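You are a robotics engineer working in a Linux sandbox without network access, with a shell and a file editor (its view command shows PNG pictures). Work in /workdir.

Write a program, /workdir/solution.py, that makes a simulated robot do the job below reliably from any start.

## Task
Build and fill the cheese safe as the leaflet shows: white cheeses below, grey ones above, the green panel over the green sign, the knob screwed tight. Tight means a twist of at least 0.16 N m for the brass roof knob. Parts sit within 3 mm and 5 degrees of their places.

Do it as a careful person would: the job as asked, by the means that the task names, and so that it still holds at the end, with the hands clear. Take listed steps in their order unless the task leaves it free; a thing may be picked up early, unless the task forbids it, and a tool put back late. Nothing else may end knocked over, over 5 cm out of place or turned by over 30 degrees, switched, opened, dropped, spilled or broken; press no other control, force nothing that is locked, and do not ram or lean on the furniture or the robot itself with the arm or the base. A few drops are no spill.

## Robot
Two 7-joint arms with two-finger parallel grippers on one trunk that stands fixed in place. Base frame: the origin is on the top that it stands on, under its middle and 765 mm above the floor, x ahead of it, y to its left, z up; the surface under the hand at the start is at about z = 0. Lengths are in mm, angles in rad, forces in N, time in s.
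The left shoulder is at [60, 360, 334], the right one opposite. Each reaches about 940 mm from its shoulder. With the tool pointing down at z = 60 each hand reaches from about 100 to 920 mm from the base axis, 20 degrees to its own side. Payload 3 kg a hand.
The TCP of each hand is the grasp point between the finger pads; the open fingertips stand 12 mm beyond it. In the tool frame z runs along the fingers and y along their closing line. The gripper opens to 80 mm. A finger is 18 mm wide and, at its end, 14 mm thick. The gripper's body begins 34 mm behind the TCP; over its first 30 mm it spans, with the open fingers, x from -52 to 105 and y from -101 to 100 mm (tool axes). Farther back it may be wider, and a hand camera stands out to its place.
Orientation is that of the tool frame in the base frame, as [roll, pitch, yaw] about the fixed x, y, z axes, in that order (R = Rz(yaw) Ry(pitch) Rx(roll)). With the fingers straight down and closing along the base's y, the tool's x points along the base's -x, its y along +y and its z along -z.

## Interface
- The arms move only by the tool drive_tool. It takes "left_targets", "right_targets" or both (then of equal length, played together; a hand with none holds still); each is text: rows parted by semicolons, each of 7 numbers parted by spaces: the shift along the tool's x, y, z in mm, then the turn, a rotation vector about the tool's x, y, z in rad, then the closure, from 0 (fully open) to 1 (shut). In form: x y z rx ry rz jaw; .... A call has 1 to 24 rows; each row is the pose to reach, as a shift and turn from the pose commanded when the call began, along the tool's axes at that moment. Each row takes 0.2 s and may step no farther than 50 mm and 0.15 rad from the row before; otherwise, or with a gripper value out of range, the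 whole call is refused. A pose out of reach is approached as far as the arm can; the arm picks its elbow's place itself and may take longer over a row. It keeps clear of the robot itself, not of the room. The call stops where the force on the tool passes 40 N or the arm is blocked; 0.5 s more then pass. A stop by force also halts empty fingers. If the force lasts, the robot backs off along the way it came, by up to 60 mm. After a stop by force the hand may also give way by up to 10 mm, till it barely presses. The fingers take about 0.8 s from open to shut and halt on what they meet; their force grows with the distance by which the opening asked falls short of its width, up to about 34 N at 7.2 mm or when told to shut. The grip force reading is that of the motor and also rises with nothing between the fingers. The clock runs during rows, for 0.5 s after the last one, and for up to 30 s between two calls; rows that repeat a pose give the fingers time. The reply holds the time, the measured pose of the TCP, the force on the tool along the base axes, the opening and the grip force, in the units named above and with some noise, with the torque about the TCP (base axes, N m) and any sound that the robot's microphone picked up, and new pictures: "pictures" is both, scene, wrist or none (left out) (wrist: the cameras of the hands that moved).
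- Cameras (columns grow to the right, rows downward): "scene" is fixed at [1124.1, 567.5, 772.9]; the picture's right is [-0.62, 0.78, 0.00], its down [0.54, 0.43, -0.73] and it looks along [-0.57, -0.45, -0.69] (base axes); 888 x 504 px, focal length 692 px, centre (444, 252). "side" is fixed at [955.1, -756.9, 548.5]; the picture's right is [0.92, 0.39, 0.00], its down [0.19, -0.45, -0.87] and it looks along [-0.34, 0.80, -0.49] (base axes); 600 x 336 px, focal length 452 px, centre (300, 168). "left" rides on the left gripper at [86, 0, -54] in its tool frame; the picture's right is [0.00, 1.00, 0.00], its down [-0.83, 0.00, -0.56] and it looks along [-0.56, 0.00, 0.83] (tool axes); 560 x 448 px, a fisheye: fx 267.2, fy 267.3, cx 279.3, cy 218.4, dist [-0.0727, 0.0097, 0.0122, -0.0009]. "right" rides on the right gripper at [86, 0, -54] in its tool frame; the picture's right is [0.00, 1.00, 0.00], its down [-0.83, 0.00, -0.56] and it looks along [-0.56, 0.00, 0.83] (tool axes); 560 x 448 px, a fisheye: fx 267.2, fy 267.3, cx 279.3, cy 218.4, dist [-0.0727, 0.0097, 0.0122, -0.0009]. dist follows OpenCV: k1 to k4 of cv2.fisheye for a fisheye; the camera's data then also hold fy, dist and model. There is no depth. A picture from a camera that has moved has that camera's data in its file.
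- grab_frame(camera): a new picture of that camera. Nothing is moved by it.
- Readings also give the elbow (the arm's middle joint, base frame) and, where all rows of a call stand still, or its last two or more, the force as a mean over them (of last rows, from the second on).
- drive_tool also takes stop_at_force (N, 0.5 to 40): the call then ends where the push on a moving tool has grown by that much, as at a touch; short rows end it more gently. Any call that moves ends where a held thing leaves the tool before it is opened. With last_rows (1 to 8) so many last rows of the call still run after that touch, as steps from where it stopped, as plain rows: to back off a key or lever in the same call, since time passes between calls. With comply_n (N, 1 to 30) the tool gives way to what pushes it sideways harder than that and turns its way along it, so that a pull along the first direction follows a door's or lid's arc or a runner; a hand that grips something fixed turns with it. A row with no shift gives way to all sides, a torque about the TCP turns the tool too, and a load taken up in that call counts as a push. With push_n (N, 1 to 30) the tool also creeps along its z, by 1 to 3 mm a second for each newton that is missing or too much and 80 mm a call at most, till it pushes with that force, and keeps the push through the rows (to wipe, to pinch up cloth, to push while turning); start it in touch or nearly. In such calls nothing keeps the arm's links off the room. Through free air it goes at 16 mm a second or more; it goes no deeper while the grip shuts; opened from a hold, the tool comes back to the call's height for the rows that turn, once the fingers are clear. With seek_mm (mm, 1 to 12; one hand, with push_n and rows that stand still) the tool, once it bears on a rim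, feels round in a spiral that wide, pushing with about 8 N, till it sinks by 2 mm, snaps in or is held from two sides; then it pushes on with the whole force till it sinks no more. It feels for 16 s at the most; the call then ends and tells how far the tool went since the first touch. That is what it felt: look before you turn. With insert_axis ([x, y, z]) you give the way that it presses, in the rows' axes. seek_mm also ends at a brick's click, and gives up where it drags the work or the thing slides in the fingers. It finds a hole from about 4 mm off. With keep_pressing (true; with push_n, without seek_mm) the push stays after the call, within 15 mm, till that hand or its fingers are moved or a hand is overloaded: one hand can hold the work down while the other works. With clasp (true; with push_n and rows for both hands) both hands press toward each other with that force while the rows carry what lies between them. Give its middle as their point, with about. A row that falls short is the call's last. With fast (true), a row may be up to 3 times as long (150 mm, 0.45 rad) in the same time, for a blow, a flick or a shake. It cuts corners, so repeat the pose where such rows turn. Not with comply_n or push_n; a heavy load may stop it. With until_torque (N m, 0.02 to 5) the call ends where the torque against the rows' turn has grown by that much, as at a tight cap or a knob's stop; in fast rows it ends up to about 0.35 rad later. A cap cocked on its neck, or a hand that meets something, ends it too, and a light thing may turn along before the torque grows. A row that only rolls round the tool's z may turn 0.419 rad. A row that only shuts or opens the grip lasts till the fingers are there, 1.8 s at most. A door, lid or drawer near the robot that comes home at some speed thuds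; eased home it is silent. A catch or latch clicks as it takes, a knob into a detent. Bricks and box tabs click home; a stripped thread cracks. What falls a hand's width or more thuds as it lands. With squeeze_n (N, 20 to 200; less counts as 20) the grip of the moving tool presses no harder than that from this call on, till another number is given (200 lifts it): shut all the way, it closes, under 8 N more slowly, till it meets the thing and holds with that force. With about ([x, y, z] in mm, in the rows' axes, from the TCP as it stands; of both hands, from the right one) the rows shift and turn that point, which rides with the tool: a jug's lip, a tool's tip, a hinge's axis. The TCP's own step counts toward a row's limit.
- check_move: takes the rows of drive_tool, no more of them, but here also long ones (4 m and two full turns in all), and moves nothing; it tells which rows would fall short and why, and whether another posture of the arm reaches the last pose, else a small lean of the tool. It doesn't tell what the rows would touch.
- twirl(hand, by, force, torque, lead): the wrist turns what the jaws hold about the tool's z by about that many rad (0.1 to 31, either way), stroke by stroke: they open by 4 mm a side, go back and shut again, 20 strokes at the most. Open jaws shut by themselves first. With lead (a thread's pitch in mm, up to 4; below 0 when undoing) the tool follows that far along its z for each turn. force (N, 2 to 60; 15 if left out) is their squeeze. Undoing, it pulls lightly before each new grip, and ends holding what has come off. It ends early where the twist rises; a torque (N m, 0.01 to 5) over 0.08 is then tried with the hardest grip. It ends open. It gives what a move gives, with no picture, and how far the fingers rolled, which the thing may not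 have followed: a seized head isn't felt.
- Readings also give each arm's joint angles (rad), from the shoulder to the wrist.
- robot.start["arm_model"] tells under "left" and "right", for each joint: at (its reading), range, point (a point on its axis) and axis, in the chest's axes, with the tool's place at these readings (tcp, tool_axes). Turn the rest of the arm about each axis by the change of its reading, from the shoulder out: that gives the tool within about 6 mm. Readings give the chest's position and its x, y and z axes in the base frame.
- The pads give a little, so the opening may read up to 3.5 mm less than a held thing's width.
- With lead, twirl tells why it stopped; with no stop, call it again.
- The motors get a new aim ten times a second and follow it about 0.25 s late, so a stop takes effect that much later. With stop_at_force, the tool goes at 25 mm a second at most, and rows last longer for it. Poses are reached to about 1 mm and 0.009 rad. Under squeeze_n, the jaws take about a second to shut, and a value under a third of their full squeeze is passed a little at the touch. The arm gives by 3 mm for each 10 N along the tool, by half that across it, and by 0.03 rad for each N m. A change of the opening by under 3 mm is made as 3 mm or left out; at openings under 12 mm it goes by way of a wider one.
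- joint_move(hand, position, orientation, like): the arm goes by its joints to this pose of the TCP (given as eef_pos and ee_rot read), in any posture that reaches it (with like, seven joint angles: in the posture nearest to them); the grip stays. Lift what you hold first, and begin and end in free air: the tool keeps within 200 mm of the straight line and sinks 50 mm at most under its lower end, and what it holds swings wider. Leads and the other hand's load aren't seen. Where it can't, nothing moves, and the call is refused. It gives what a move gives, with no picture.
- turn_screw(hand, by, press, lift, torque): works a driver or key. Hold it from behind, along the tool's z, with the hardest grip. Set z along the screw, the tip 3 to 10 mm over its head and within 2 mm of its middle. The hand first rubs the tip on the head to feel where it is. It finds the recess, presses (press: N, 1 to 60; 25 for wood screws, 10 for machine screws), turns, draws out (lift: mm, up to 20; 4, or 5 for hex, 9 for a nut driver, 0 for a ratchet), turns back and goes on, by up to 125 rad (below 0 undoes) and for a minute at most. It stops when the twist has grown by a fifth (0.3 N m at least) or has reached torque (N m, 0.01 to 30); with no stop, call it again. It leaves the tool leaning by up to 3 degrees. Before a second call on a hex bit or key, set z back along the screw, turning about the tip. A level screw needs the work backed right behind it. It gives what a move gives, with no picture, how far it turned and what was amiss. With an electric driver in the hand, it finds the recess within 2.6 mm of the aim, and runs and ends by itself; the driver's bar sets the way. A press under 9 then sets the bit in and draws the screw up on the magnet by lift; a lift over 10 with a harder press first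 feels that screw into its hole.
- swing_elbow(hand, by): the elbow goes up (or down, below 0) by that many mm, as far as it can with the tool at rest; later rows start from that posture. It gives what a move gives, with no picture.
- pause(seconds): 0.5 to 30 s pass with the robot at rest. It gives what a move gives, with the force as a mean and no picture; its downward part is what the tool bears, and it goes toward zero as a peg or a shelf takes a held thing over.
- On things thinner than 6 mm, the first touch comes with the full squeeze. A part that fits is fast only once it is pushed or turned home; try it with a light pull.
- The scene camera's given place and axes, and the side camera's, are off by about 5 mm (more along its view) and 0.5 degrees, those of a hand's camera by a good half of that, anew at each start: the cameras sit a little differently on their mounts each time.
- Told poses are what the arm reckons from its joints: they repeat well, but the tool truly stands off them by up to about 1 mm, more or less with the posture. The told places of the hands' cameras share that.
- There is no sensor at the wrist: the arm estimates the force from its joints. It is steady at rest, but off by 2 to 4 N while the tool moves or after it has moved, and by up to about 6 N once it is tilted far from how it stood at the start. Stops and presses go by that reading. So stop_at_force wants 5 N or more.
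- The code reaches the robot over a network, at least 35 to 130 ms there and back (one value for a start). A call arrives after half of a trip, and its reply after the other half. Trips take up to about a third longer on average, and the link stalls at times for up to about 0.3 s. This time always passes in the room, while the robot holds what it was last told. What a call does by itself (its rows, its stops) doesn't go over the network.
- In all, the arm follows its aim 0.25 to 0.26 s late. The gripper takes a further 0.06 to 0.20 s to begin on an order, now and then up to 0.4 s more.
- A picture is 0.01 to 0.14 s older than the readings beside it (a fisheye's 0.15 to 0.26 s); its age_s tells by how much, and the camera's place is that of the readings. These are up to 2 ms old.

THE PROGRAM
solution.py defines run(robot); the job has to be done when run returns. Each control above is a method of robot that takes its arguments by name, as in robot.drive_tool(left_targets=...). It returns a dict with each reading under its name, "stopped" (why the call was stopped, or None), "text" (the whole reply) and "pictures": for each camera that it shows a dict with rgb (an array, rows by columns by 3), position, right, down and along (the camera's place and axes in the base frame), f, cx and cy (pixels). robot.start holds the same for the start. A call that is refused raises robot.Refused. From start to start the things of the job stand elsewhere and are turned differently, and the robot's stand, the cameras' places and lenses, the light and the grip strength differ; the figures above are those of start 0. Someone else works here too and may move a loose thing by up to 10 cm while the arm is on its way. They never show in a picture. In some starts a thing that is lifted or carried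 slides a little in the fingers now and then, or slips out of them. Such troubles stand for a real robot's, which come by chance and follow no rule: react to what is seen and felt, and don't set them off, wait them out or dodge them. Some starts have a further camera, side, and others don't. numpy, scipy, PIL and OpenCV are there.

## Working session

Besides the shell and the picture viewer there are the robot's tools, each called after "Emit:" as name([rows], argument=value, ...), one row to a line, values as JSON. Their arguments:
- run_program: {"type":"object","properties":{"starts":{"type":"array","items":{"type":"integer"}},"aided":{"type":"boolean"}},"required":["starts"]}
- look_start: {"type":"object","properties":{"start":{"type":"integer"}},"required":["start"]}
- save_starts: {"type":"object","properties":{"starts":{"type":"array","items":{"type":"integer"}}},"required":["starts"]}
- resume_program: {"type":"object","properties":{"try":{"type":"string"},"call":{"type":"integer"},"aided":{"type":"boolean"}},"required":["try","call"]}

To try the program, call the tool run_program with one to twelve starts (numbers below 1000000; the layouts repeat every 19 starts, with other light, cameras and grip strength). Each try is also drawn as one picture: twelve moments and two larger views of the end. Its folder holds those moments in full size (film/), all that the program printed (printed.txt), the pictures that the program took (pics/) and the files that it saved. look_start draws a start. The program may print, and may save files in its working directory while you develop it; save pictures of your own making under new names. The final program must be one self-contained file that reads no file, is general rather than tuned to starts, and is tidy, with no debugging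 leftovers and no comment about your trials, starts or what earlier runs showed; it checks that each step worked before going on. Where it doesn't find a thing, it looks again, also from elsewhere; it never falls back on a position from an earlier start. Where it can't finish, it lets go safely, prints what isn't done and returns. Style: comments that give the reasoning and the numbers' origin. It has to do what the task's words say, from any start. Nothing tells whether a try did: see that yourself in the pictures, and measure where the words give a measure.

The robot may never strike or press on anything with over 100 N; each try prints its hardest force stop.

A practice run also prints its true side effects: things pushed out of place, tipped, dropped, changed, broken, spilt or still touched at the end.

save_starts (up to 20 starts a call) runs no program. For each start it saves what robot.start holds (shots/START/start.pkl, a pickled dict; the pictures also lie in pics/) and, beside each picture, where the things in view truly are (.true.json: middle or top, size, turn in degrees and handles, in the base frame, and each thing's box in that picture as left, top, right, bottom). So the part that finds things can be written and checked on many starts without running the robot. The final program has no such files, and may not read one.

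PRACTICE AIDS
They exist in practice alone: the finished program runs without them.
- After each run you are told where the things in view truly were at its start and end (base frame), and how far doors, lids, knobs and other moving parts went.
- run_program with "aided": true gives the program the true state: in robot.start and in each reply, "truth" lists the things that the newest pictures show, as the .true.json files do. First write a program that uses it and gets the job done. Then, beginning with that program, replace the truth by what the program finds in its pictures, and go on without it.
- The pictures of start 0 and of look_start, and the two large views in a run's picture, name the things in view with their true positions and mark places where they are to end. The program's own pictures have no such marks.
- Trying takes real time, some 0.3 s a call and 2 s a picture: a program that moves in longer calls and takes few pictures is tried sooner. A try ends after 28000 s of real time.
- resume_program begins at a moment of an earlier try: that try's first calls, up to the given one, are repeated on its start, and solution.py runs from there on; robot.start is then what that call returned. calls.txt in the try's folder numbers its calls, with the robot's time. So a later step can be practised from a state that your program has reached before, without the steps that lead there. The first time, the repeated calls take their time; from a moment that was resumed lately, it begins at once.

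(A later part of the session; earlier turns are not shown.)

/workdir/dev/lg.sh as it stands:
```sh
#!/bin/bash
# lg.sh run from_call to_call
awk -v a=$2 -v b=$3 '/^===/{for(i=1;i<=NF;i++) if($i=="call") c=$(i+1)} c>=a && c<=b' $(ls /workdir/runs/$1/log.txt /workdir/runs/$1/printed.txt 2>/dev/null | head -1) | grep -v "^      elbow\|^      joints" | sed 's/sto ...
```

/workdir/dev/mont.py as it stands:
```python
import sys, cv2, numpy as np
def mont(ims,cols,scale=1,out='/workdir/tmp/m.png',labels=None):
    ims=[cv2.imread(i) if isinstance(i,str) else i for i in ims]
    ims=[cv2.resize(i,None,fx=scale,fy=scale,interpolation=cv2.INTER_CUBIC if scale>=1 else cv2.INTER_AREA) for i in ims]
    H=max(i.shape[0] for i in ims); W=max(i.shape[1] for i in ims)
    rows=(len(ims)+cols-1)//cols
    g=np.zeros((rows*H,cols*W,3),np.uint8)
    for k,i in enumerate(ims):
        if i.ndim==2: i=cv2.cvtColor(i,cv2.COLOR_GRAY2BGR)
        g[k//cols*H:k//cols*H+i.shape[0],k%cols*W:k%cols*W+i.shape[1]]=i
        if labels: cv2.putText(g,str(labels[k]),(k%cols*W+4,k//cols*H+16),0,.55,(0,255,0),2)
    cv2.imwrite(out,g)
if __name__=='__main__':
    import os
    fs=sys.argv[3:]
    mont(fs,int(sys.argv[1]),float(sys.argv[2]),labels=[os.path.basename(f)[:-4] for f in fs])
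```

Emit:
run_program(starts=[44,45,46,48,49,51,52,55,56,61,53,69])

```text
start 44: the program ran to its end; ended at 1285 s after 506 calls; force stops 0; side effects: none; picture: runs/032_start44/film.png
truly, at the start (base frame, mm): cheese safe base middle [526.0, -6.0, 14.0], turned 82.0 degrees; goat cheese dish middle [646.0, -251.0, 26.0], turned -1.0 degrees; cheese safe shelf middle [603.0, -387.0, 48.0], turned 89.0 degrees; white goat cheese middle [679.0, 206.0, 19.0], turned -92.0 degrees; white goat cheese middle [473.0, 201.0, 19.0], turned 86.0 degrees; ash goat cheese middle [533.0, 189.0, 19.0], turned -154.0 degrees; ash goat cheese middle [358.0, 205.0, 19.0], turned 169.0 degrees; grooved corner post middle [637.0, 250.0, 66.0], turned 86.0 degrees; grooved corner post middle [557.0, 255.0, 66.0], turned 86.0 degrees; grooved corner post middle [477.0, 261.0, 66.0], turned 86.0 degrees; grooved corner post middle [398.0, 266.0, 66.0], turned 86.0 degrees; plain gauze panel middle [404.0, 370.0, 55.0], turned 86.0 degrees; plain gauze panel middle [484.0, 364.0, 55.0], turned 86.0 degrees; plain gauze panel middle [644.0, 354.0, 55.0], turned 86.0 degrees; green gauze panel middle [564.0, 359.0, 55.0], turned 86.0 degrees; cheese safe roof middle [434.0, -403.0, 36.0], turned -11.0 degrees
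truly, at the end (base frame, mm): cheese safe base middle [526.0, -7.0, 14.0], turned 82.0 degrees; goat cheese dish middle [526.0, -6.0, 41.0], turned -99.0 degrees; cheese safe shelf middle [526.0, -6.0, 63.0], turned 82.0 degrees; white goat cheese middle [521.0, -35.0, 42.0], turned -116.0 degrees; white goat cheese middle [530.0, 22.0, 42.0], turned 90.0 degrees; ash goat cheese middle [521.0, -36.0, 85.0], turned 48.0 degrees; ash goat cheese middle [530.0, 23.0, 85.0], turned 176.0 degrees; grooved corner post middle [605.0, 53.0, 66.0], turned 81.0 degrees; grooved corner post middle [467.0, 73.0, 66.0], turned 80.0 degrees; grooved corner post middle [584.0, -86.0, 66.0], turned 82.0 degrees; grooved corner post middle [446.0, -66.0, 66.0], turned 82.0 degrees; plain gauze panel middle [515.0, -76.0, 75.0], turned -8.0 degrees; plain gauze panel middle [456.0, 4.0, 75.0], turned 81.0 degrees; plain gauze panel middle [536.0, 63.0, 75.0], turned -9.0 degrees; green gauze panel middle [594.0, -18.0, 75.0], turned 81.0 degrees; cheese safe roof middle [525.0, -7.0, 144.0], turned -9.0 degrees
done 16/16 real 1935 calls 506 ['the dish does not go in@97', 'the white cheese is not between the fingers@160', 'a green panel nearby is not where it was@237']

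start 45: the program ran to its end; ended at 1162 s after 442 calls; force stops 0; side effects: none; picture: runs/032_start45/film.png
truly, at the start (base frame, mm): cheese safe base middle [539.0, -11.0, 14.0], turned 87.0 degrees; goat cheese dish middle [696.0, -203.0, 26.0], turned 168.0 degrees; cheese safe shelf middle [653.0, -337.0, 48.0], turned 89.0 degrees; white goat cheese middle [676.0, 242.0, 19.0], turned 88.0 degrees; white goat cheese middle [516.0, 248.0, 19.0], turned 88.0 degrees; ash goat cheese middle [596.0, 245.0, 19.0], turned 88.0 degrees; ash goat cheese middle [384.0, 388.0, 16.0], turned -128.0 degrees; grooved corner post middle [678.0, 302.0, 66.0], turned 88.0 degrees; grooved corner post middle [598.0, 305.0, 66.0], turned 88.0 degrees; grooved corner post middle [518.0, 308.0, 66.0], turned 88.0 degrees; grooved corner post middle [439.0, 311.0, 66.0], turned 88.0 degrees; plain gauze panel middle [442.0, 415.0, 55.0], turned 88.0 degrees; plain gauze panel middle [522.0, 412.0, 55.0], turned 88.0 degrees; plain gauze panel middle [682.0, 406.0, 55.0], turned 88.0 degrees; green gauze panel middle [602.0, 409.0, 55.0], turned 88.0 degrees; cheese safe roof middle [433.0, -341.0, 34.0], turned 98.0 degrees
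truly, at the end (base frame, mm): cheese safe base middle [539.0, -11.0, 14.0], turned 87.0 degrees; goat cheese dish middle [539.0, -11.0, 41.0], turned -93.0 degrees; cheese safe shelf middle [538.0, -11.0, 63.0], turned 87.0 degrees; white goat cheese middle [537.0, -42.0, 42.0], turned 50.0 degrees; white goat cheese middle [540.0, 18.0, 42.0], turned -96.0 degrees; ash goat cheese middle [537.0, -41.0, 85.0], turned 100.0 degrees; ash goat cheese middle [540.0, 19.0, 85.0], turned 94.0 degrees; grooved corner post middle [605.0, -85.0, 66.0], turned 86.0 degrees; grooved corner post middle [473.0, 62.0, 66.0], turned 87.0 degrees; grooved corner post middle [613.0, 55.0, 66.0], turned 86.0 degrees; grooved corner post middle [465.0, -77.0, 66.0], turned 87.0 degrees; plain gauze panel middle [543.0, 59.0, 75.0], turned -3.0 degrees; plain gauze panel middle [534.0, -81.0, 75.0], turned -3.0 degrees; plain gauze panel middle [469.0, -7.0, 75.0], turned 86.0 degrees; green gauze panel middle [609.0, -16.0, 75.0], turned 87.0 degrees; cheese safe roof middle [538.0, -12.0, 144.0], turned 177.0 degrees
done 16/16 real 1816 calls 442 ['the shelf is not where it was@91', 'the left arm is at the end of its reach@146']

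start 46: the program ran to its end; ended at 999 s after 390 calls; force stops 0; side effects: none; picture: runs/032_start46/film.png
truly, at the start (base frame, mm): cheese safe base middle [538.0, 50.0, 14.0], turned 95.0 degrees; goat cheese dish middle [648.0, -192.0, 26.0], turned -13.0 degrees; cheese safe shelf middle [653.0, -337.0, 48.0], turned 89.0 degrees; white goat cheese middle [699.0, 238.0, 19.0], turned -131.0 degrees; white goat cheese middle [524.0, 248.0, 19.0], turned 89.0 degrees; ash goat cheese middle [604.0, 246.0, 19.0], turned 89.0 degrees; ash goat cheese middle [340.0, 319.0, 11.0], turned -173.0 degrees; grooved corner post middle [685.0, 304.0, 66.0], turned 89.0 degrees; grooved corner post middle [605.0, 306.0, 66.0], turned 89.0 degrees; grooved corner post middle [525.0, 308.0, 66.0], turned 89.0 degrees; grooved corner post middle [445.0, 310.0, 66.0], turned 89.0 degrees; plain gauze panel middle [447.0, 413.0, 55.0], turned 89.0 degrees; plain gauze panel middle [527.0, 412.0, 55.0], turned 89.0 degrees; plain gauze panel middle [687.0, 408.0, 55.0], turned 89.0 degrees; green gauze panel middle [607.0, 410.0, 55.0], turned 89.0 degrees; cheese safe roof middle [484.0, -300.0, 36.0], turned 89.0 degrees
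truly, at the end (base frame, mm): cheese safe base middle [538.0, 50.0, 14.0], turned 95.0 degrees; goat cheese dish middle [538.0, 50.0, 41.0], turned 95.0 degrees; cheese safe shelf middle [538.0, 50.0, 63.0], turned 95.0 degrees; white goat cheese middle [541.0, 19.0, 42.0], turned -171.0 degrees; white goat cheese middle [535.0, 79.0, 42.0], turned -86.0 degrees; ash goat cheese middle [541.0, 19.0, 85.0], turned 80.0 degrees; ash goat cheese middle [535.0, 81.0, 85.0], turned 118.0 degrees; grooved corner post middle [601.0, 126.0, 66.0], turned 95.0 degrees; grooved corner post middle [461.0, 113.0, 66.0], turned 95.0 degrees; grooved corner post middle [474.0, -26.0, 66.0], turned 95.0 degrees; grooved corner post middle [614.0, -13.0, 66.0], turned 95.0 degrees; plain gauze panel middle [543.0, -20.0, 75.0], turned 5.0 degrees; plain gauze panel middle [468.0, 44.0, 75.0], turned 95.0 degrees; plain gauze panel middle [531.0, 120.0, 75.0], turned 5.0 degrees; green gauze panel middle [607.0, 56.0, 75.0], turned 95.0 degrees; cheese safe roof middle [537.0, 49.0, 144.0], turned 94.0 degrees
done 16/16 real 1650 calls 390 []

start 48: the program ran to its end; ended at 1235 s after 509 calls; force stops 0; side effects: none; picture: runs/032_start48/film.png
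truly, at the start (base frame, mm): cheese safe base middle [501.0, 11.0, 14.0], turned 79.0 degrees; goat cheese dish middle [680.0, -201.0, 26.0], turned 89.0 degrees; cheese safe shelf middle [660.0, -341.0, 48.0], turned 89.0 degrees; white goat cheese middle [705.0, 250.0, 19.0], turned 57.0 degrees; white goat cheese middle [524.0, 248.0, 19.0], turned 89.0 degrees; ash goat cheese middle [587.0, 249.0, 19.0], turned -169.0 degrees; ash goat cheese middle [279.0, 353.0, 11.0], turned -168.0 degrees; grooved corner post middle [685.0, 304.0, 66.0], turned 89.0 degrees; grooved corner post middle [605.0, 306.0, 66.0], turned 89.0 degrees; grooved corner post middle [525.0, 308.0, 66.0], turned 89.0 degrees; grooved corner post middle [445.0, 310.0, 66.0], turned 89.0 degrees; plain gauze panel middle [447.0, 413.0, 55.0], turned 89.0 degrees; plain gauze panel middle [527.0, 412.0, 55.0], turned 89.0 degrees; plain gauze panel middle [687.0, 408.0, 55.0], turned 89.0 degrees; green gauze panel middle [607.0, 410.0, 55.0], turned 89.0 degrees; cheese safe roof middle [427.0, -316.0, 36.0], turned -30.0 degrees
truly, at the end (base frame, mm): cheese safe base middle [501.0, 11.0, 14.0], turned 79.0 degrees; goat cheese dish middle [501.0, 11.0, 41.0], turned 79.0 degrees; cheese safe shelf middle [502.0, 12.0, 63.0], turned 78.0 degrees; white goat cheese middle [494.0, -18.0, 42.0], turned 0.0 degrees; white goat cheese middle [507.0, 40.0, 42.0], turned -87.0 degrees; ash goat cheese middle [495.0, -19.0, 85.0], turned 180.0 degrees; ash goat cheese middle [507.0, 40.0, 85.0], turned -150.0 degrees; grooved corner post middle [556.0, -71.0, 66.0], turned 78.0 degrees; grooved corner post middle [584.0, 66.0, 66.0], turned 78.0 degrees; grooved corner post middle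 [447.0, 93.0, 66.0], turned 78.0 degrees; grooved corner post middle [419.0, -43.0, 66.0], turned 79.0 degrees; plain gauze panel middle [487.0, -57.0, 75.0], turned -12.0 degrees; plain gauze panel middle [433.0, 25.0, 75.0], turned 78.0 degrees; plain gauze panel middle [516.0, 80.0, 75.0], turned -12.0 degrees; green gauze panel middle [570.0, -3.0, 75.0], turned 78.0 degrees; cheese safe roof middle [502.0, 11.0, 144.0], turned -12.0 degrees
done 16/16 real 1792 calls 509 ['the base was not found@16', 'the base was not found@30', 'the base was not found@46', 'the base was not found@62', 'the base was not found@76', 'the base was not found@92', 'the base was not found@108', 'the base was not found@122', 'the dish is not where it was@158']

start 49: the program ran to its end; ended at 1059 s after 416 calls; force stops 0; side effects: none; picture: runs/032_start49/film.png
truly, at the start (base frame, mm): cheese safe base middle [553.0, 27.0, 14.0], turned 81.0 degrees; goat cheese dish middle [674.0, -198.0, 26.0], turned 89.0 degrees; cheese safe shelf middle [653.0, -337.0, 48.0], turned 89.0 degrees; white goat cheese middle [704.0, 241.0, 19.0], turned 42.0 degrees; white goat cheese middle [524.0, 248.0, 19.0], turned 89.0 degrees; ash goat cheese middle [604.0, 246.0, 19.0], turned 89.0 degrees; ash goat cheese middle [407.0, 234.0, 19.0], turned -133.0 degrees; grooved corner post middle [685.0, 304.0, 66.0], turned 89.0 degrees; grooved corner post middle [605.0, 306.0, 66.0], turned 89.0 degrees; grooved corner post middle [525.0, 308.0, 66.0], turned 89.0 degrees; grooved corner post middle [445.0, 310.0, 66.0], turned 89.0 degrees; plain gauze panel middle [447.0, 413.0, 55.0], turned 89.0 degrees; plain gauze panel middle [527.0, 412.0, 55.0],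 turned 89.0 degrees; plain gauze panel middle [687.0, 408.0, 55.0], turned 89.0 degrees; green gauze panel middle [607.0, 410.0, 55.0], turned 89.0 degrees; cheese safe roof middle [465.0, -333.0, 35.0], turned -85.0 degrees
truly, at the end (base frame, mm): cheese safe base middle [553.0, 27.0, 14.0], turned 81.0 degrees; goat cheese dish middle [552.0, 27.0, 41.0], turned 81.0 degrees; cheese safe shelf middle [552.0, 28.0, 63.0], turned 81.0 degrees; white goat cheese middle [548.0, -2.0, 42.0], turned -118.0 degrees; white goat cheese middle [558.0, 57.0, 42.0], turned -101.0 degrees; ash goat cheese middle [558.0, 57.0, 85.0], turned -146.0 degrees; ash goat cheese middle [548.0, -1.0, 85.0], turned -172.0 degrees; grooved corner post middle [610.0, -53.0, 66.0], turned 80.0 degrees; grooved corner post middle [472.0, -30.0, 66.0], turned 80.0 degrees; grooved corner post middle [633.0, 85.0, 66.0], turned 80.0 degrees; grooved corner post middle [495.0, 108.0, 66.0], turned 80.0 degrees; plain gauze panel middle [541.0, -42.0, 75.0], turned -10.0 degrees; plain gauze panel middle [484.0, 39.0, 75.0], turned 80.0 degrees; plain gauze panel middle [565.0, 96.0, 75.0], turned -10.0 degrees; green gauze panel middle [622.0, 15.0, 75.0], turned 80.0 degrees; cheese safe roof middle [552.0, 27.0, 144.0], turned -100.0 degrees
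done 16/16 real 1673 calls 416 ['the dish is not where it was@36', 'the white cheese slipped out of the fingers@82']

start 51: the program ran to its end; ended at 1067 s after 419 calls; force stops 0; side effects: none; picture: runs/032_start51/film.png
truly, at the start (base frame, mm): cheese safe base middle [587.0, 67.0, 14.0], turned 75.0 degrees; goat cheese dish middle [674.0, -198.0, 26.0], turned 89.0 degrees; cheese safe shelf middle [653.0, -337.0, 48.0], turned 89.0 degrees; white goat cheese middle [684.0, 244.0, 19.0], turned 89.0 degrees; white goat cheese middle [511.0, 250.0, 19.0], turned 143.0 degrees; ash goat cheese middle [604.0, 246.0, 19.0], turned 89.0 degrees; ash goat cheese middle [333.0, 313.0, 11.0], turned 33.0 degrees; grooved corner post middle [685.0, 304.0, 66.0], turned 89.0 degrees; grooved corner post middle [605.0, 306.0, 66.0], turned 89.0 degrees; grooved corner post middle [525.0, 308.0, 66.0], turned 89.0 degrees; grooved corner post middle [445.0, 309.0, 66.0], turned 89.0 degrees; plain gauze panel middle [447.0, 413.0, 55.0], turned 89.0 degrees; plain gauze panel middle [527.0, 412.0, 55.0], turned 89.0 degrees; plain gauze panel middle [687.0, 408.0, 55.0], turned 89.0 degrees; green gauze panel middle [607.0, 410.0, 55.0], turned 89.0 degrees; cheese safe roof middle [428.0, -306.0, 36.0], turned -102.0 degrees
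truly, at the end (base frame, mm): cheese safe base middle [587.0, 67.0, 14.0], turned 75.0 degrees; goat cheese dish middle [586.0, 68.0, 41.0], turned 76.0 degrees; cheese safe shelf middle [586.0, 67.0, 63.0], turned 75.0 degrees; white goat cheese middle [579.0, 39.0, 42.0], turned 44.0 degrees; white goat cheese middle [593.0, 95.0, 42.0], turned 129.0 degrees; ash goat cheese middle [594.0, 97.0, 85.0], turned -46.0 degrees; ash goat cheese middle [578.0, 37.0, 85.0], turned 4.0 degrees; grooved corner post middle [636.0, -18.0, 66.0], turned 75.0 degrees; grooved corner post middle [672.0, 117.0, 66.0], turned 75.0 degrees; grooved corner post middle [536.0, 152.0, 66.0], turned 75.0 degrees; grooved corner post middle [501.0, 17.0, 66.0], turned 75.0 degrees; plain gauze panel middle [568.0, 0.0, 75.0], turned -15.0 degrees; plain gauze panel middle [519.0, 85.0, 75.0], turned 75.0 degrees; plain gauze panel middle [605.0, 135.0, 75.0], turned -15.0 degrees; green gauze panel middle [654.0, 49.0, 75.0], turned 75.0 degrees; cheese safe roof middle [586.0, 67.0, 144.0], turned -106.0 degrees
done 16/16 real 1746 calls 419 ['the white cheese slipped out of the fingers@83']

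start 52: the program ran to its end; ended at 1050 s after 398 calls; force stops 0; side effects: none; picture: runs/032_start52/film.png
truly, at the start (base frame, mm): cheese safe base middle [502.0, -43.0, 14.0], turned 103.0 degrees; goat cheese dish middle [574.0, -248.0, 26.0], turned 89.0 degrees; cheese safe shelf middle [553.0, -387.0, 48.0], turned 89.0 degrees; white goat cheese middle [614.0, 194.0, 19.0], turned 59.0 degrees; white goat cheese middle [436.0, 191.0, 19.0], turned -81.0 degrees; ash goat cheese middle [629.0, 392.0, 19.0], turned 176.0 degrees; ash goat cheese middle [327.0, 159.0, 17.0], turned -87.0 degrees; grooved corner post middle [585.0, 254.0, 66.0], turned 89.0 degrees; grooved corner post middle [505.0, 256.0, 66.0], turned 89.0 degrees; grooved corner post middle [425.0, 258.0, 66.0], turned 89.0 degrees; grooved corner post middle [345.0, 259.0, 66.0], turned 89.0 degrees; plain gauze panel middle [347.0, 363.0, 55.0], turned 89.0 degrees; plain gauze panel middle [427.0, 362.0, 55.0], turned 89.0 degrees; plain gauze panel middle [587.0, 358.0, 55.0], turned 89.0 degrees; green gauze panel middle [507.0, 360.0, 55.0], turned 89.0 degrees; cheese safe roof middle [308.0, -389.0, 34.0], turned 5.0 degrees
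truly, at the end (base frame, mm): cheese safe base middle [502.0, -43.0, 14.0], turned 103.0 degrees; goat cheese dish middle [501.0, -43.0, 41.0], turned 103.0 degrees; cheese safe shelf middle [502.0, -43.0, 63.0], turned 102.0 degrees; white goat cheese middle [509.0, -71.0, 42.0], turned 72.0 degrees; white goat cheese middle [495.0, -13.0, 42.0], turned -53.0 degrees; ash goat cheese middle [495.0, -13.0, 85.0], turned 114.0 degrees; ash goat cheese middle [507.0, -72.0, 85.0], turned -179.0 degrees; grooved corner post middle [555.0, 41.0, 66.0], turned 103.0 degrees; grooved corner post middle [586.0, -96.0, 66.0], turned 102.0 degrees; grooved corner post middle [418.0, 10.0, 66.0], turned 103.0 degrees; grooved corner post middle [449.0, -127.0, 66.0], turned 13.0 degrees; plain gauze panel middle [517.0, -112.0, 75.0], turned -168.0 degrees; plain gauze panel middle [433.0, -58.0, 75.0], turned 102.0 degrees; plain gauze panel middle [487.0, 25.0, 75.0], turned 12.0 degrees; green gauze panel middle [571.0, -28.0, 75.0], turned 103.0 degrees; cheese safe roof middle [502.0, -43.0, 144.0], turned 13.0 degrees
done 16/16 real 1650 calls 398 ['the grey cheese is not in the hand as it was@128']

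start 55: the program ran to its end; ended at 1013 s after 387 calls; force stops 0; side effects: none; picture: runs/032_start55/film.png
truly, at the start (base frame, mm): cheese safe base middle [531.0, 28.0, 14.0], turned 114.0 degrees; goat cheese dish middle [647.0, -179.0, 26.0], turned 6.0 degrees; cheese safe shelf middle [608.0, -305.0, 48.0], turned 0.0 degrees; white goat cheese middle [684.0, 245.0, 19.0], turned 89.0 degrees; white goat cheese middle [524.0, 248.0, 19.0], turned 89.0 degrees; ash goat cheese middle [583.0, 247.0, 19.0], turned -14.0 degrees; ash goat cheese middle [350.0, 391.0, 11.0], turned -100.0 degrees; grooved corner post middle [685.0, 304.0, 66.0], turned 89.0 degrees; grooved corner post middle [605.0, 306.0, 66.0], turned 89.0 degrees; grooved corner post middle [525.0, 308.0, 66.0], turned 89.0 degrees; grooved corner post middle [445.0, 310.0, 66.0], turned 89.0 degrees; plain gauze panel middle [447.0, 413.0, 55.0], turned 89.0 degrees; plain gauze panel middle [527.0, 412.0, 55.0], turned 89.0 degrees; plain gauze panel middle [687.0, 408.0, 55.0], turned 89.0 degrees; green gauze panel middle [607.0, 410.0, 55.0], turned 89.0 degrees; cheese safe roof middle [404.0, -345.0, 34.0], turned -88.0 degrees
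truly, at the end (base frame, mm): cheese safe base middle [531.0, 28.0, 14.0], turned 114.0 degrees; goat cheese dish middle [531.0, 28.0, 41.0], turned 114.0 degrees; cheese safe shelf middle [531.0, 28.0, 63.0], turned 114.0 degrees; white goat cheese middle [543.0, 1.0, 42.0], turned 53.0 degrees; white goat cheese middle [518.0, 56.0, 42.0], turned 142.0 degrees; ash goat cheese middle [542.0, 1.0, 85.0], turned -21.0 degrees; ash goat cheese middle [518.0, 56.0, 85.0], turned -151.0 degrees; grooved corner post middle [438.0, 64.0, 66.0], turned 24.0 degrees; grooved corner post middle [495.0, -64.0, 66.0], turned 24.0 degrees; grooved corner post middle [566.0, 121.0, 66.0], turned 114.0 degrees; grooved corner post middle [623.0, -7.0, 66.0], turned 113.0 degrees; plain gauze panel middle [558.0, -36.0, 75.0], turned 24.0 degrees; plain gauze panel middle [466.0, 1.0, 75.0], turned 113.0 degrees; plain gauze panel middle [502.0, 92.0, 75.0], turned 24.0 degrees; green gauze panel middle [595.0, 56.0, 75.0], turned 114.0 degrees; cheese safe roof middle [530.0, 29.0, 144.0], turned -67.0 degrees
done 16/16 real 1628 calls 387 []

start 56: the program ran to its end; ended at 1007 s after 388 calls; force stops 0; side effects: none; picture: runs/032_start56/film.png
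truly, at the start (base frame, mm): cheese safe base middle [519.0, 52.0, 14.0], turned 104.0 degrees; goat cheese dish middle [674.0, -198.0, 26.0], turned 89.0 degrees; cheese safe shelf middle [632.0, -337.0, 48.0], turned -1.0 degrees; white goat cheese middle [684.0, 245.0, 19.0], turned 89.0 degrees; white goat cheese middle [524.0, 248.0, 19.0], turned 89.0 degrees; ash goat cheese middle [604.0, 246.0, 19.0], turned 89.0 degrees; ash goat cheese middle [270.0, 340.0, 11.0], turned 154.0 degrees; grooved corner post middle [685.0, 304.0, 66.0], turned 89.0 degrees; grooved corner post middle [605.0, 306.0, 66.0], turned 89.0 degrees; grooved corner post middle [525.0, 308.0, 66.0], turned 89.0 degrees; grooved corner post middle [445.0, 310.0, 66.0], turned 89.0 degrees; plain gauze panel middle [447.0, 413.0, 55.0], turned 89.0 degrees; plain gauze panel middle [527.0, 412.0, 55.0], turned 89.0 degrees; plain gauze panel middle [687.0, 408.0, 55.0], turned 89.0 degrees; green gauze panel middle [607.0, 410.0, 55.0], turned 89.0 degrees; cheese safe roof middle [394.0, -326.0, 34.0], turned 40.0 degrees
truly, at the end (base frame, mm): cheese safe base middle [519.0, 52.0, 14.0], turned 104.0 degrees; goat cheese dish middle [520.0, 53.0, 41.0], turned 104.0 degrees; cheese safe shelf middle [520.0, 52.0, 63.0], turned 104.0 degrees; white goat cheese middle [526.0, 24.0, 42.0], turned 58.0 degrees; white goat cheese middle [512.0, 81.0, 42.0], turned -77.0 degrees; ash goat cheese middle [526.0, 23.0, 85.0], turned 88.0 degrees; ash goat cheese middle [512.0, 81.0, 85.0], turned -147.0 degrees; grooved corner post middle [570.0, 137.0, 66.0], turned 104.0 degrees; grooved corner post middle [434.0, 103.0, 66.0], turned 104.0 degrees; grooved corner post middle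 [468.0, -33.0, 66.0], turned 14.0 degrees; grooved corner post middle [604.0, 1.0, 66.0], turned 104.0 degrees; plain gauze panel middle [536.0, -15.0, 75.0], turned 14.0 degrees; plain gauze panel middle [451.0, 35.0, 75.0], turned 104.0 degrees; plain gauze panel middle [502.0, 120.0, 75.0], turned 14.0 degrees; green gauze panel middle [587.0, 69.0, 75.0], turned 104.0 degrees; cheese safe roof middle [519.0, 52.0, 144.0], turned 103.0 degrees
done 16/16 real 1590 calls 388 ['the plain panel is not between the fingers@281']

start 61: the program ran to its end; ended at 1181 s after 456 calls; force stops 0; side effects: none; picture: runs/032_start61/film.png
truly, at the start (base frame, mm): cheese safe base middle [641.0, 9.0, 14.0], turned 87.0 degrees; goat cheese dish middle [674.0, -198.0, 26.0], turned 89.0 degrees; cheese safe shelf middle [653.0, -337.0, 48.0], turned 89.0 degrees; white goat cheese middle [732.0, 444.0, 19.0], turned -92.0 degrees; white goat cheese middle [504.0, 241.0, 19.0], turned 101.0 degrees; ash goat cheese middle [604.0, 246.0, 19.0], turned 89.0 degrees; ash goat cheese middle [392.0, 410.0, 16.0], turned -144.0 degrees; grooved corner post middle [685.0, 304.0, 66.0], turned 89.0 degrees; grooved corner post middle [605.0, 306.0, 66.0], turned 89.0 degrees; grooved corner post middle [525.0, 308.0, 66.0], turned 89.0 degrees; grooved corner post middle [445.0, 309.0, 66.0], turned 89.0 degrees; plain gauze panel middle [447.0, 413.0, 55.0], turned 89.0 degrees; plain gauze panel middle [527.0, 412.0, 55.0], turned 89.0 degrees; plain gauze panel middle [687.0, 408.0, 55.0], turned 89.0 degrees; green gauze panel middle [607.0, 410.0, 55.0], turned 89.0 degrees; cheese safe roof middle [438.0, -299.0, 36.0], turned 6.0 degrees
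truly, at the end (base frame, mm): cheese safe base middle [640.0, 9.0, 14.0], turned 87.0 degrees; goat cheese dish middle [640.0, 9.0, 41.0], turned 87.0 degrees; cheese safe shelf middle [640.0, 9.0, 63.0], turned 87.0 degrees; white goat cheese middle [638.0, -21.0, 42.0], turned 175.0 degrees; white goat cheese middle [641.0, 39.0, 42.0], turned 53.0 degrees; ash goat cheese middle [638.0, -21.0, 85.0], turned -94.0 degrees; ash goat cheese middle [642.0, 39.0, 85.0], turned 137.0 degrees; grooved corner post middle [574.0, 82.0, 66.0], turned 87.0 degrees; grooved corner post middle [567.0, -58.0, 66.0], turned 87.0 degrees; grooved corner post middle [714.0, 75.0, 66.0], turned 87.0 degrees; grooved corner post middle [707.0, -65.0, 66.0], turned -4.0 degrees; plain gauze panel middle [636.0, -61.0, 75.0], turned -3.0 degrees; plain gauze panel middle [644.0, 78.0, 75.0], turned -3.0 degrees; plain gauze panel middle [570.0, 12.0, 75.0], turned -93.0 degrees; green gauze panel middle [710.0, 4.0, 75.0], turned 87.0 degrees; cheese safe roof middle [640.0, 8.0, 144.0], turned -4.0 degrees
done 16/16 real 1746 calls 456 ['the left arm is at the end of its reach@134', 'the plain panel is not between the fingers@269', 'the plain panel is not between the fingers@343']

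start 53: the program ran to its end; ended at 443 s after 230 calls; force stops 0; side effects: none; picture: runs/032_start53/film.png
truly, at the start (base frame, mm): cheese safe base middle [494.0, 70.0, 14.0], turned 99.0 degrees; goat cheese dish middle [730.0, -195.0, 24.0], turned -89.0 degrees; cheese safe shelf middle [653.0, -337.0, 48.0], turned 89.0 degrees; white goat cheese middle [684.0, 245.0, 19.0], turned 89.0 degrees; white goat cheese middle [524.0, 248.0, 19.0], turned 89.0 degrees; ash goat cheese middle [604.0, 246.0, 19.0], turned 89.0 degrees; ash goat cheese middle [267.0, 380.0, 11.0], turned -106.0 degrees; grooved corner post middle [685.0, 304.0, 66.0], turned 89.0 degrees; grooved corner post middle [605.0, 306.0, 66.0], turned 89.0 degrees; grooved corner post middle [525.0, 308.0, 66.0], turned 89.0 degrees; grooved corner post middle [445.0, 310.0, 66.0], turned 89.0 degrees; plain gauze panel middle [447.0, 413.0, 55.0], turned 89.0 degrees; plain gauze panel middle [527.0, 412.0, 55.0], turned 89.0 degrees; plain gauze panel middle [687.0, 408.0, 55.0], turned 89.0 degrees; green gauze panel middle [607.0, 410.0, 55.0], turned 89.0 degrees; cheese safe roof middle [478.0, -243.0, 36.0], turned -87.0 degrees
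truly, at the end (base frame, mm): cheese safe base middle [494.0, 70.0, 14.0], turned 98.0 degrees; goat cheese dish middle [494.0, 70.0, 41.0], turned -82.0 degrees; cheese safe shelf middle [653.0, -337.0, 48.0], turned 89.0 degrees; white goat cheese middle [684.0, 245.0, 19.0], turned 89.0 degrees; white goat cheese middle [524.0, 248.0, 19.0], turned 89.0 degrees; ash goat cheese middle [604.0, 246.0, 19.0], turned 89.0 degrees; ash goat cheese middle [267.0, 380.0, 11.0], turned -106.0 degrees; grooved corner post middle [685.0, 304.0, 66.0], turned 89.0 degrees; grooved corner post middle [605.0, 306.0, 66.0], turned 89.0 degrees; grooved corner post middle [525.0, 308.0, 66.0], turned 89.0 degrees; grooved corner post middle [445.0, 310.0, 66.0], turned 89.0 degrees; plain gauze panel middle [447.0, 413.0, 55.0], turned 89.0 degrees; plain gauze panel middle [527.0, 412.0, 55.0], turned 89.0 degrees; plain gauze panel middle [687.0, 408.0, 55.0], turned 89.0 degrees; green gauze panel middle [607.0, 410.0, 55.0], turned 89.0 degrees; cheese safe roof middle [478.0, -243.0, 36.0], turned -87.0 degrees
done 1/16 real 661 calls 230 ['the base was not found@16', 'the base was not found@30', 'the dish does not go in@119', 'the right arm did not arrive (something holds it back)@157', 'the right arm did not arrive (something holds it back)@166', 'the right arm did not arrive (something holds it back)@175', 'the right arm did not arrive (something holds it back)@182', 'the right arm did not arrive (something holds it back)@187', 'the right arm did not arrive (something holds it back)@197', 'the righ

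start 69: the program ran to its end; ended at 1056 s after 400 calls; force stops 0; side effects: none; picture: runs/032_start69/film.png
truly, at the start (base frame, mm): cheese safe base middle [506.0, 34.0, 14.0], turned 75.0 degrees; goat cheese dish middle [685.0, -214.0, 26.0], turned 173.0 degrees; cheese safe shelf middle [653.0, -337.0, 48.0], turned 89.0 degrees; white goat cheese middle [684.0, 245.0, 19.0], turned 89.0 degrees; white goat cheese middle [524.0, 248.0, 19.0], turned 89.0 degrees; ash goat cheese middle [604.0, 246.0, 19.0], turned 89.0 degrees; ash goat cheese middle [490.0, 418.0, 19.0], turned 87.0 degrees; grooved corner post middle [685.0, 304.0, 66.0], turned 89.0 degrees; grooved corner post middle [605.0, 306.0, 66.0], turned 89.0 degrees; grooved corner post middle [525.0, 308.0, 66.0], turned 89.0 degrees; grooved corner post middle [445.0, 310.0, 66.0], turned 89.0 degrees; plain gauze panel middle [447.0, 413.0, 55.0], turned 89.0 degrees; plain gauze panel middle [527.0, 412.0, 55.0], turned 89.0 degrees; plain gauze panel middle [687.0, 408.0, 55.0], turned 89.0 degrees; green gauze panel middle [607.0, 410.0, 55.0], turned 89.0 degrees; cheese safe roof middle [411.0, -320.0, 34.0], turned 143.0 degrees
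truly, at the end (base frame, mm): cheese safe base middle [506.0, 34.0, 14.0], turned 75.0 degrees; goat cheese dish middle [507.0, 35.0, 41.0], turned -105.0 degrees; cheese safe shelf middle [506.0, 35.0, 63.0], turned 75.0 degrees; white goat cheese middle [498.0, 6.0, 42.0], turned 44.0 degrees; white goat cheese middle [513.0, 63.0, 42.0], turned -107.0 degrees; ash goat cheese middle [497.0, 6.0, 85.0], turned 74.0 degrees; ash goat cheese middle [513.0, 63.0, 85.0], turned -18.0 degrees; grooved corner post middle [591.0, 84.0, 66.0], turned 75.0 degrees; grooved corner post middle [456.0, 120.0, 66.0], turned 75.0 degrees; grooved corner post middle [420.0, -15.0, 66.0], turned 75.0 degrees; grooved corner post middle [555.0, -51.0, 66.0], turned 75.0 degrees; plain gauze panel middle [524.0, 102.0, 75.0], turned -15.0 degrees; plain gauze panel middle [487.0, -33.0, 75.0], turned -15.0 degrees; plain gauze panel middle [438.0, 53.0, 75.0], turned 75.0 degrees; green gauze panel middle [573.0, 16.0, 75.0], turned 75.0 degrees; cheese safe roof middle [506.0, 34.0, 144.0], turned 164.0 degrees
done 16/16 real 1644 calls 400 []
```

```bash
cd /workdir && ls runs | tail -13 | tr '\n' ' ' && echo && dev/lg.sh 032_start53 0 400 190 | head -150
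```

```text
031_start42 032_start44 032_start45 032_start46 032_start48 032_start49 032_start51 032_start52 032_start53 032_start55 032_start56 032_start61 032_start69 
=== take_stock call 0 t 0 real 0
dish: the base was not found; looking again.
=== take_stock call 16 t 24 real 26
dish: the base was not found; looking again.
=== take_stock call 30 t 53 real 57
 calib [np.float64(0.73), np.float64(0.77), np.float64(0.78), np.float64(0.61), np.float64(0.79), np.float64(0.75)]
 found rack [566.2 346.7 0.] yaw -1.3 tilt 0.0 0.92
 tried [0.73 0.64 0.65 0.68 0.67 0.57 0.67 0.67]
 found roof [477.2 -242.8 8.] yaw 3.3 tilt 0.0 1.33
 found shelf [652.8 -336.7 8.] yaw 88.7 tilt 0.0 1.16
 found dish [725.4 -194.9 6.8] yaw 90.4 tilt 12.5 0.96
 found knob [666.7 -171.6 8.] yaw 14.0 tilt 0.0 1.19
 found cheese [523.7 248.2 8.] yaw 0.0 tilt 0.0 1.33
 found cheese [683.8 243.9 8.] yaw 0.0 tilt 0.0 1.32
 found cheese [267.5 379.8 0.] yaw -0.0 tilt 0.0 1.21
 found cheese [603.6 245.3 8.] yaw 0.1 tilt 0.0 1.05
 found tray [544.1 -262.5 0.] yaw 178.8 tilt 0.0 1.19
=== advance dish call 61 t 120 real 179
plan dish for seat right [725.4 -194.9 6.8] yaw 90.4 tilt 12.5 hand 34.6] yaw 0.5 tilt 2.5 open 28 cost 0.6
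 look 0.56 [-0.1 0.7 0.] [0.6 0.3 0.4]
 look 0.65 [1.2 -0. -1.2] [0.3 1.5 0.2]
 between 0.58 [0.8 -0.5 -0.] [-0.3 -1.1 -0.3]
 grip 12.1 31.6 [-0.2 1.9 1.8]
 held 0.51 [-0.3 -0.6 0.] [-0.1 -0.1 -0.1] 
 held 0.49 [1.2 -0. 0.] [0. -0.1 -0.2] 
 safe 0.77 [-0.9 0.5 -0.] [-0.1 -0.1 0.1]
 held 0.44 [0.5 -0. -2.4] [-0.3 -7.8 -0.1] SLID 0.45
 safe 0.81 [0.1 0.3 -0.] [-0. 0.1 0.]
 settled [-0. 0.1 7.7] [-0.1 -0. 0.]
 stop: touch r6 short [0.2 -0.1 2.4] [-0.2 -0. 0.] F [-1.5 0.6 0.2] T [-0.03, 0.02, 0.14] 
 down: h 4.2 [-1.5 0.6 0.2]
 held 0.42 [-0.1 0.5 1.9] [-0.3 5. -1.4] SLID 0.42
 safe 0.78 [-0.3 -0.5 -0.] [-0.1 0.1 0.]
 settled [0.1 -0.1 7.7] [0.2 0.1 -0.1]
 stop: touch r3 short [-0.3 -0.6 10.1] [0.4 -0.3 -0.1] F [-1.4 -0.5 0.] T [-0.12, -0.16, -0.02] 
 down: h 3.7 [-1.4 -0.5 0.]
 held 0.58 [-0. -0. -0.] [0. 0. -0.1] 
 safe 0.79 [-0. 0.1 -0.] [0. -0. 0.]
 settled [0.5 0. 7.3] [-0.4 0.6 0.1]
 down: h 4.2 [-1.2 1. 1.7]
 held 0.57 [-0. 0. -0.] [0. -0. -0.1] 
 safe 0.78 [0.2 0.1 0.1] [0.1 -0. -0.]
 settled [-1. -0.1 7.8] [-0.3 0.6 0.2]
 stop: touch r3 short [0.5 0.8 10.3] [0.1 0.1 0.4] F [-0.5 1.3 1.] T [-0.01, -0.12, 0.2] 
 down: h 3.6 [-0.5 1.3 1.]
 held 0.58 [0. -0. -0.] [-0. 0. -0.] 
 safe 0.79 [-0.1 0.1 -0.] [-0.1 0. -0.]
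 settled [0.1 -0.9 7.5] [-0.5 0.2 -0.1]
 down: h 4.0 [-0.7 0.7 1.4]
 held 0.59 [-0. 0. -0.] [0. 0. -0.] 
 safe 0.77 [-0. 0. 0.2] [0. 0.1 0.1]
 settled [-0.2 0.7 7.6] [-0.4 0.1 -0.1]
 down: h 4.8 [-2. -1.3 3.7]
 held 0.58 [0. -0. -0.] [0.1 0. -0.] 
 safe 0.78 [0. -0.1 0.] [-0. -0. -0.1]
dish: the dish does not go in; looking again.
=== take_stock call 119 t 247 real 373
=== advance dish call 128 t 267 real 410
 held 0.50 [-1.1 -0.2 0.] [-0.4 0. 0.8] 
 safe 0.75 [-0.8 -0.1 -0.2] [0. 0. 0.1]
 held 0.54 [2. -0. 0.] [0.1 0. 0.1] 
 safe 0.76 [0.3 -0. 0.2] [0.1 -0.1 0.]
 settled [0.4 -0.4 7.2] [-0.5 0.1 -0.3]
 down: h 4.7 [0.3 0.6 4.9]
 held 0.55 [0.2 -0. -0.] [-0.1 0.1 0.4] 
 safe 0.79 [-0. 0.2 -0.2] [-0. 0. -0.1]
 settled [0.3 -0.3 7.2] [-0.1 0.3 -0.1]
 stop: touch r6 short [-0.5 -0.5 4.4] [0.2 0.2 0.1] F [-1.3 0.9 1.7] T [0.01, 0.16, 0.06] 
 down: h 0.2 [-1.3 0.9 1.7]
 safe 0.81 [-0.1 0. 0.2] [-0. 0. -0.2]
 check 0.63 free 0.64 [0.6 0. -0.7] [0.1 -0. -0.2]
=== take_stock call 149 t 310 real 494
white cheese: the right arm did not arrive (something holds it back); looking again.
=== take_stock call 157 t 324 real 513
white cheese: the right arm did not arrive (something holds it back); looking again.
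=== take_stock call 166 t 338 real 531
white cheese: the right arm did not arrive (something holds it back); looking again.
=== take_stock call 175 t 352 real 548
white cheese: the right arm did not arrive (something holds it back); looking again.
=== take_stock call 182 t 364 real 565
white cheese: the right arm did not arrive (something holds it back); looking again.
=== take_stock call 187 t 373 real 575
white cheese: the right arm did not arrive (something holds it back); looking again.
=== take_stock call 197 t 388 real 595
white cheese: the right arm did not arrive (something holds it back); looking again.
=== take_stock call 204 t 400 real 610
white cheese: the right arm did not arrive (something holds it back); looking again.
=== take_stock call 213 t 414 real 627
white cheese: the right arm did not arrive (something holds it back); looking again.
=== take_stock call 223 t 430 real 646
white cheese: the right arm did not arrive (something holds it back); looking again.
done 1/16 real 661 calls 230 ['the base was not found@16', 'the base was not found@30', 'the dish does not go in@119', 'the right arm did not arrive (something holds it back)@157', 'the righ
```

View /workdir/runs/032_start53/film.png

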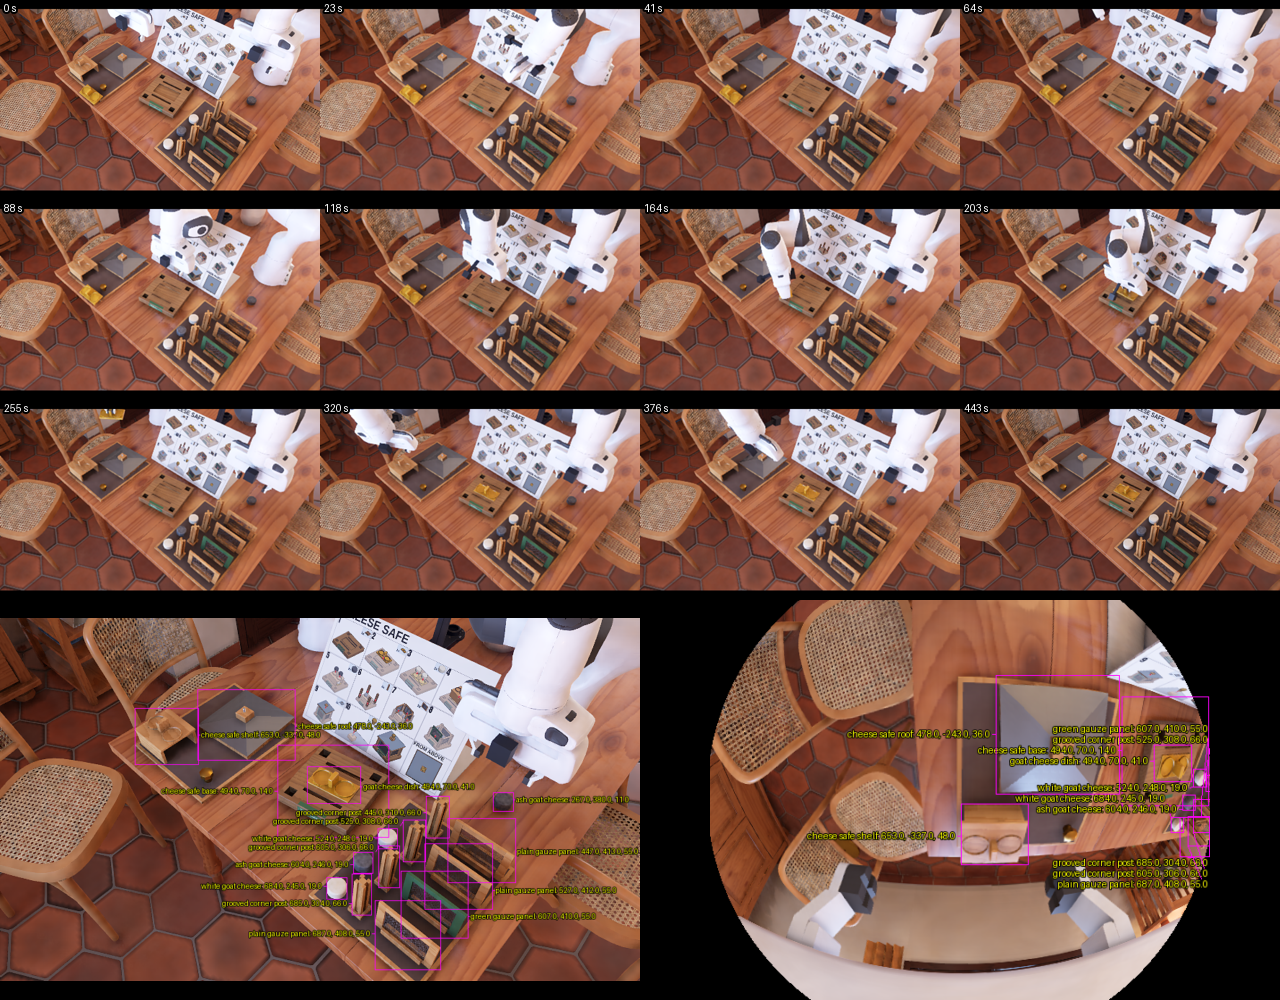

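```bash
cd /workdir && awk '/call 149/,/call 197/' runs/032_start53/log.txt | cut -c1-220 | head -60; sed -n '150,160p' runs/032_start53/calls.txt | cut -c1-200; ls runs/032_start53
```

```text
=== take_stock call 149 t 310 real 494
      joints [ 0.4  0.4  0.3  1.5 -0.1  1.6  0.3] [514.  24. 326.] swing 0.15
      joints [ 0.2  0.2  0.2  2.  -0.1  1.4 -0.1] [ 543. -197.  278.] swing 0.03
      joints [ 0.2  0.7  0.1  1.1 -0.2  1.7 -0.2] [ 713. -199.  278.] swing 0.11
white cheese: the right arm did not arrive (something holds it back); looking again.
=== take_stock call 157 t 324 real 513
      joints [0.1 0.3 0.3 1.8 0.2 1.3 0.8] [ 584. -107.  307.] swing 0.08
      joints [ 0.1 -0.3  0.3  2.3  0.3  1.3  0.8] [ 424. -146.  327.] swing 0.08
      joints [-0.1 -0.2 -0.   2.4  0.1  1.3  0.4] [ 452. -367.  279.] swing 0.00
      joints [-0.1  0.3  0.   1.8  0.1  1.4  0.4] [ 622. -368.  279.] swing 0.00
white cheese: the right arm did not arrive (something holds it back); looking again.
=== take_stock call 166 t 338 real 531
      joints [0.3 0.6 0.3 1.2 0.  1.6 0.6] [622. -17. 306.] swing 0.19
      joints [0.2 0.1 0.3 2.  0.2 1.4 0.5] [462. -56. 327.] swing 0.02
      joints [ 0.  -0.1  0.1  2.2  0.1  1.3  0.1] [ 490. -277.  279.] swing 0.01
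      joints [ 0.   0.4  0.1  1.6 -0.   1.5  0.1] [ 660. -278.  279.] swing 0.05
white cheese: the right arm did not arrive (something holds it back); looking again.
=== take_stock call 175 t 352 real 548
      joints [ 0.3  0.4  0.4  1.5 -0.1  1.6  0.3] [514.  24. 326.] swing 0.19
      joints [ 0.1  0.2  0.3  2.  -0.1  1.4 -0.1] [ 542. -198.  279.] swing 0.05
      joints [ 0.1  0.7  0.2  1.1 -0.2  1.7 -0.1] [ 713. -198.  278.] swing 0.18
white cheese: the right arm did not arrive (something holds it back); looking again.
=== take_stock call 182 t 364 real 565
      joints [0.1 0.3 0.3 1.8 0.2 1.3 0.8] [ 584. -107.  307.] swing 0.10
      joints [ 0.1 -0.3  0.3  2.3  0.4  1.3  0.7] [ 424. -146.  328.] swing 0.10
white cheese: the right arm did not arrive (something holds it back); looking again.
=== take_stock call 187 t 373 real 575
      joints [ 0.2  0.6  0.4  1.2 -0.   1.6  0.6] [622. -17. 306.] swing 0.25
      elbow 0.25 -> 0.25 in 0.9 s [0.  0.  0.1] [-0.  -0.1  0.5] aim [-0.8  1.6  1.1] [-0.6  0.1 -0.3] None [ 0.2  0.6  0.4  1.2 -0.   1.6  0.6]
      joints [0.2 0.1 0.4 2.  0.2 1.4 0.5] [462. -56. 327.] swing 0.03
      joints [-0.  -0.1  0.2  2.2  0.1  1.3  0.1] [ 490. -277.  279.] swing 0.01
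      joints [-0.   0.4  0.2  1.5 -0.   1.5  0.2] [ 660. -278.  278.] swing 0.09
white cheese: the right arm did not arrive (something holds it back); looking again.
=== take_stock call 197 t 388 real 595
150 312.6 s drive_tool
151 314.6 s drive_tool
152 315.6 s drive_tool
153 317.7 s drive_tool
154 318.7 s drive_tool
155 320.4 s drive_tool
156 321.4 s drive_tool
157 323.9 s drive_tool
158 326.4 s drive_tool
159 327.4 s drive_tool
160 329.0 s drive_tool
calls.txt
film
film.png
log.txt
pics
printed.txt
shots.pkl
solution.py
```

```bash
cd /workdir && cat dev/data.py | head -60; grep -n "not found\|did not arrive" runs/024_*/log.txt runs/024_*/printed.txt 2>/dev/null | cut -c1-160 | head
```

```text
import sys,glob,pickle,time,json,os
sys.path.insert(0,'/workdir/dev')
for f in sorted(glob.glob('/workdir/src/*.py')): exec(compile(open(f).read(),f,'exec'),globals())
from mont import mont
np.set_printoptions(precision=2, suppress=True, linewidth=170)
def toolpose(r,h):
    T=shift(*r[h+'_eef_pos']); T[:3,:3]=Rotation.from_euler('xyz',r[h+'_ee_rot']).as_matrix(); return T
def load(run):
    D=pickle.load(open(f'/workdir/runs/{run}/shots.pkl','rb')); st=D['start']
    mount={h:inv(toolpose(st,h))@camera_pose(st['pictures'][h]) for h in('left','right')}
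    if 'mounts' in D: mount=D['mounts']
    V=[]
    for s in D['shots']:
        h=s['cam']
        if h not in mount: continue
        T=toolpose(s['read'],h); v=View(s['pic'],h,T@mount[h]); v.tool=T; v.n=s['n']
        v.blockers=[(HAND[:2],T)]+[(FINGER,T@F) for F in finger_poses(s['read'][h+'_opening'])]
        V.append(v)
    n=int(run.split('start')[1].split('_')[0])%19
    p=f'/workdir/shots/{n}/pics/000_scene.true.json'
    truth=json.load(open(p))['things'] if os.path.exists(p) else []
    return V,truth,D
def overlay(v,fitted,things=None,scale=3,crop=True,pad=12):
    im=cv2.resize(v.rgb[...,::-1].astype(np.uint8),None,fx=scale,fy=scale,interpolation=cv2.INTER_CUBIC); U=[]
    for t in fitted:
        tr=Trace(v,t,list(things or [])+[x for x in fitted if x not in (things or [])],4)
        if not len(tr.local): continue
        w=tr.pull(0.9)[1]; U.append(tr.uv)
        for uv,k in zip(tr.uv,w):
            cv2.circle(im,tuple(np.round(((uv+.5)*scale-.5)*16).astype(int)),16,(0,255,0) if k>.3 else (255,0,255),-1,cv2.LINE_AA,4)
    if crop and U:
        U=np.vstack(U); a=np.maximum(U.min(0)-pad,0).astype(int)*scale; b=(U.max(0)+pad).astype(int)*scale
        im=im[a[1]:b[1],a[0]:b[0]]
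    return im
def fitsize(im,w=560,h=480):
    k=min(w/im.shape[1],h/im.shape[0]); return cv2.resize(im,None,fx=k,fy=k,interpolation=cv2.INTER_AREA if k<1 else cv2.INTER_CUBIC)
def show(T): return '%s yaw %.1f tilt %.1f'%(T[:3,3],np.degrees(yaw_of(T)),np.degrees(tilt_of(T)))
SURVEYS=['007_start19','007_start20']+[f'008_start{k}' for k in range(21,30)]
SHAPES={s.name:s for s in (BASE,DISH,SHELF,CHEESE,POST,PANEL,ROOF,KNOB,RACK,TRAY,LEAFLET)}
def things_of(st):
    T=[]
    for sh,name,pose,seat in st['things']:
        t=Thing(SHAPES[sh],pose.copy()); t.name=name; t.seat=seat; T.append(t)
    return T
def near(T,shape,v): 
    return min([t for t in T if t.shape is shape],key=lambda t:np.linalg.norm(t.pivot-v.tool[:3,3]))
```

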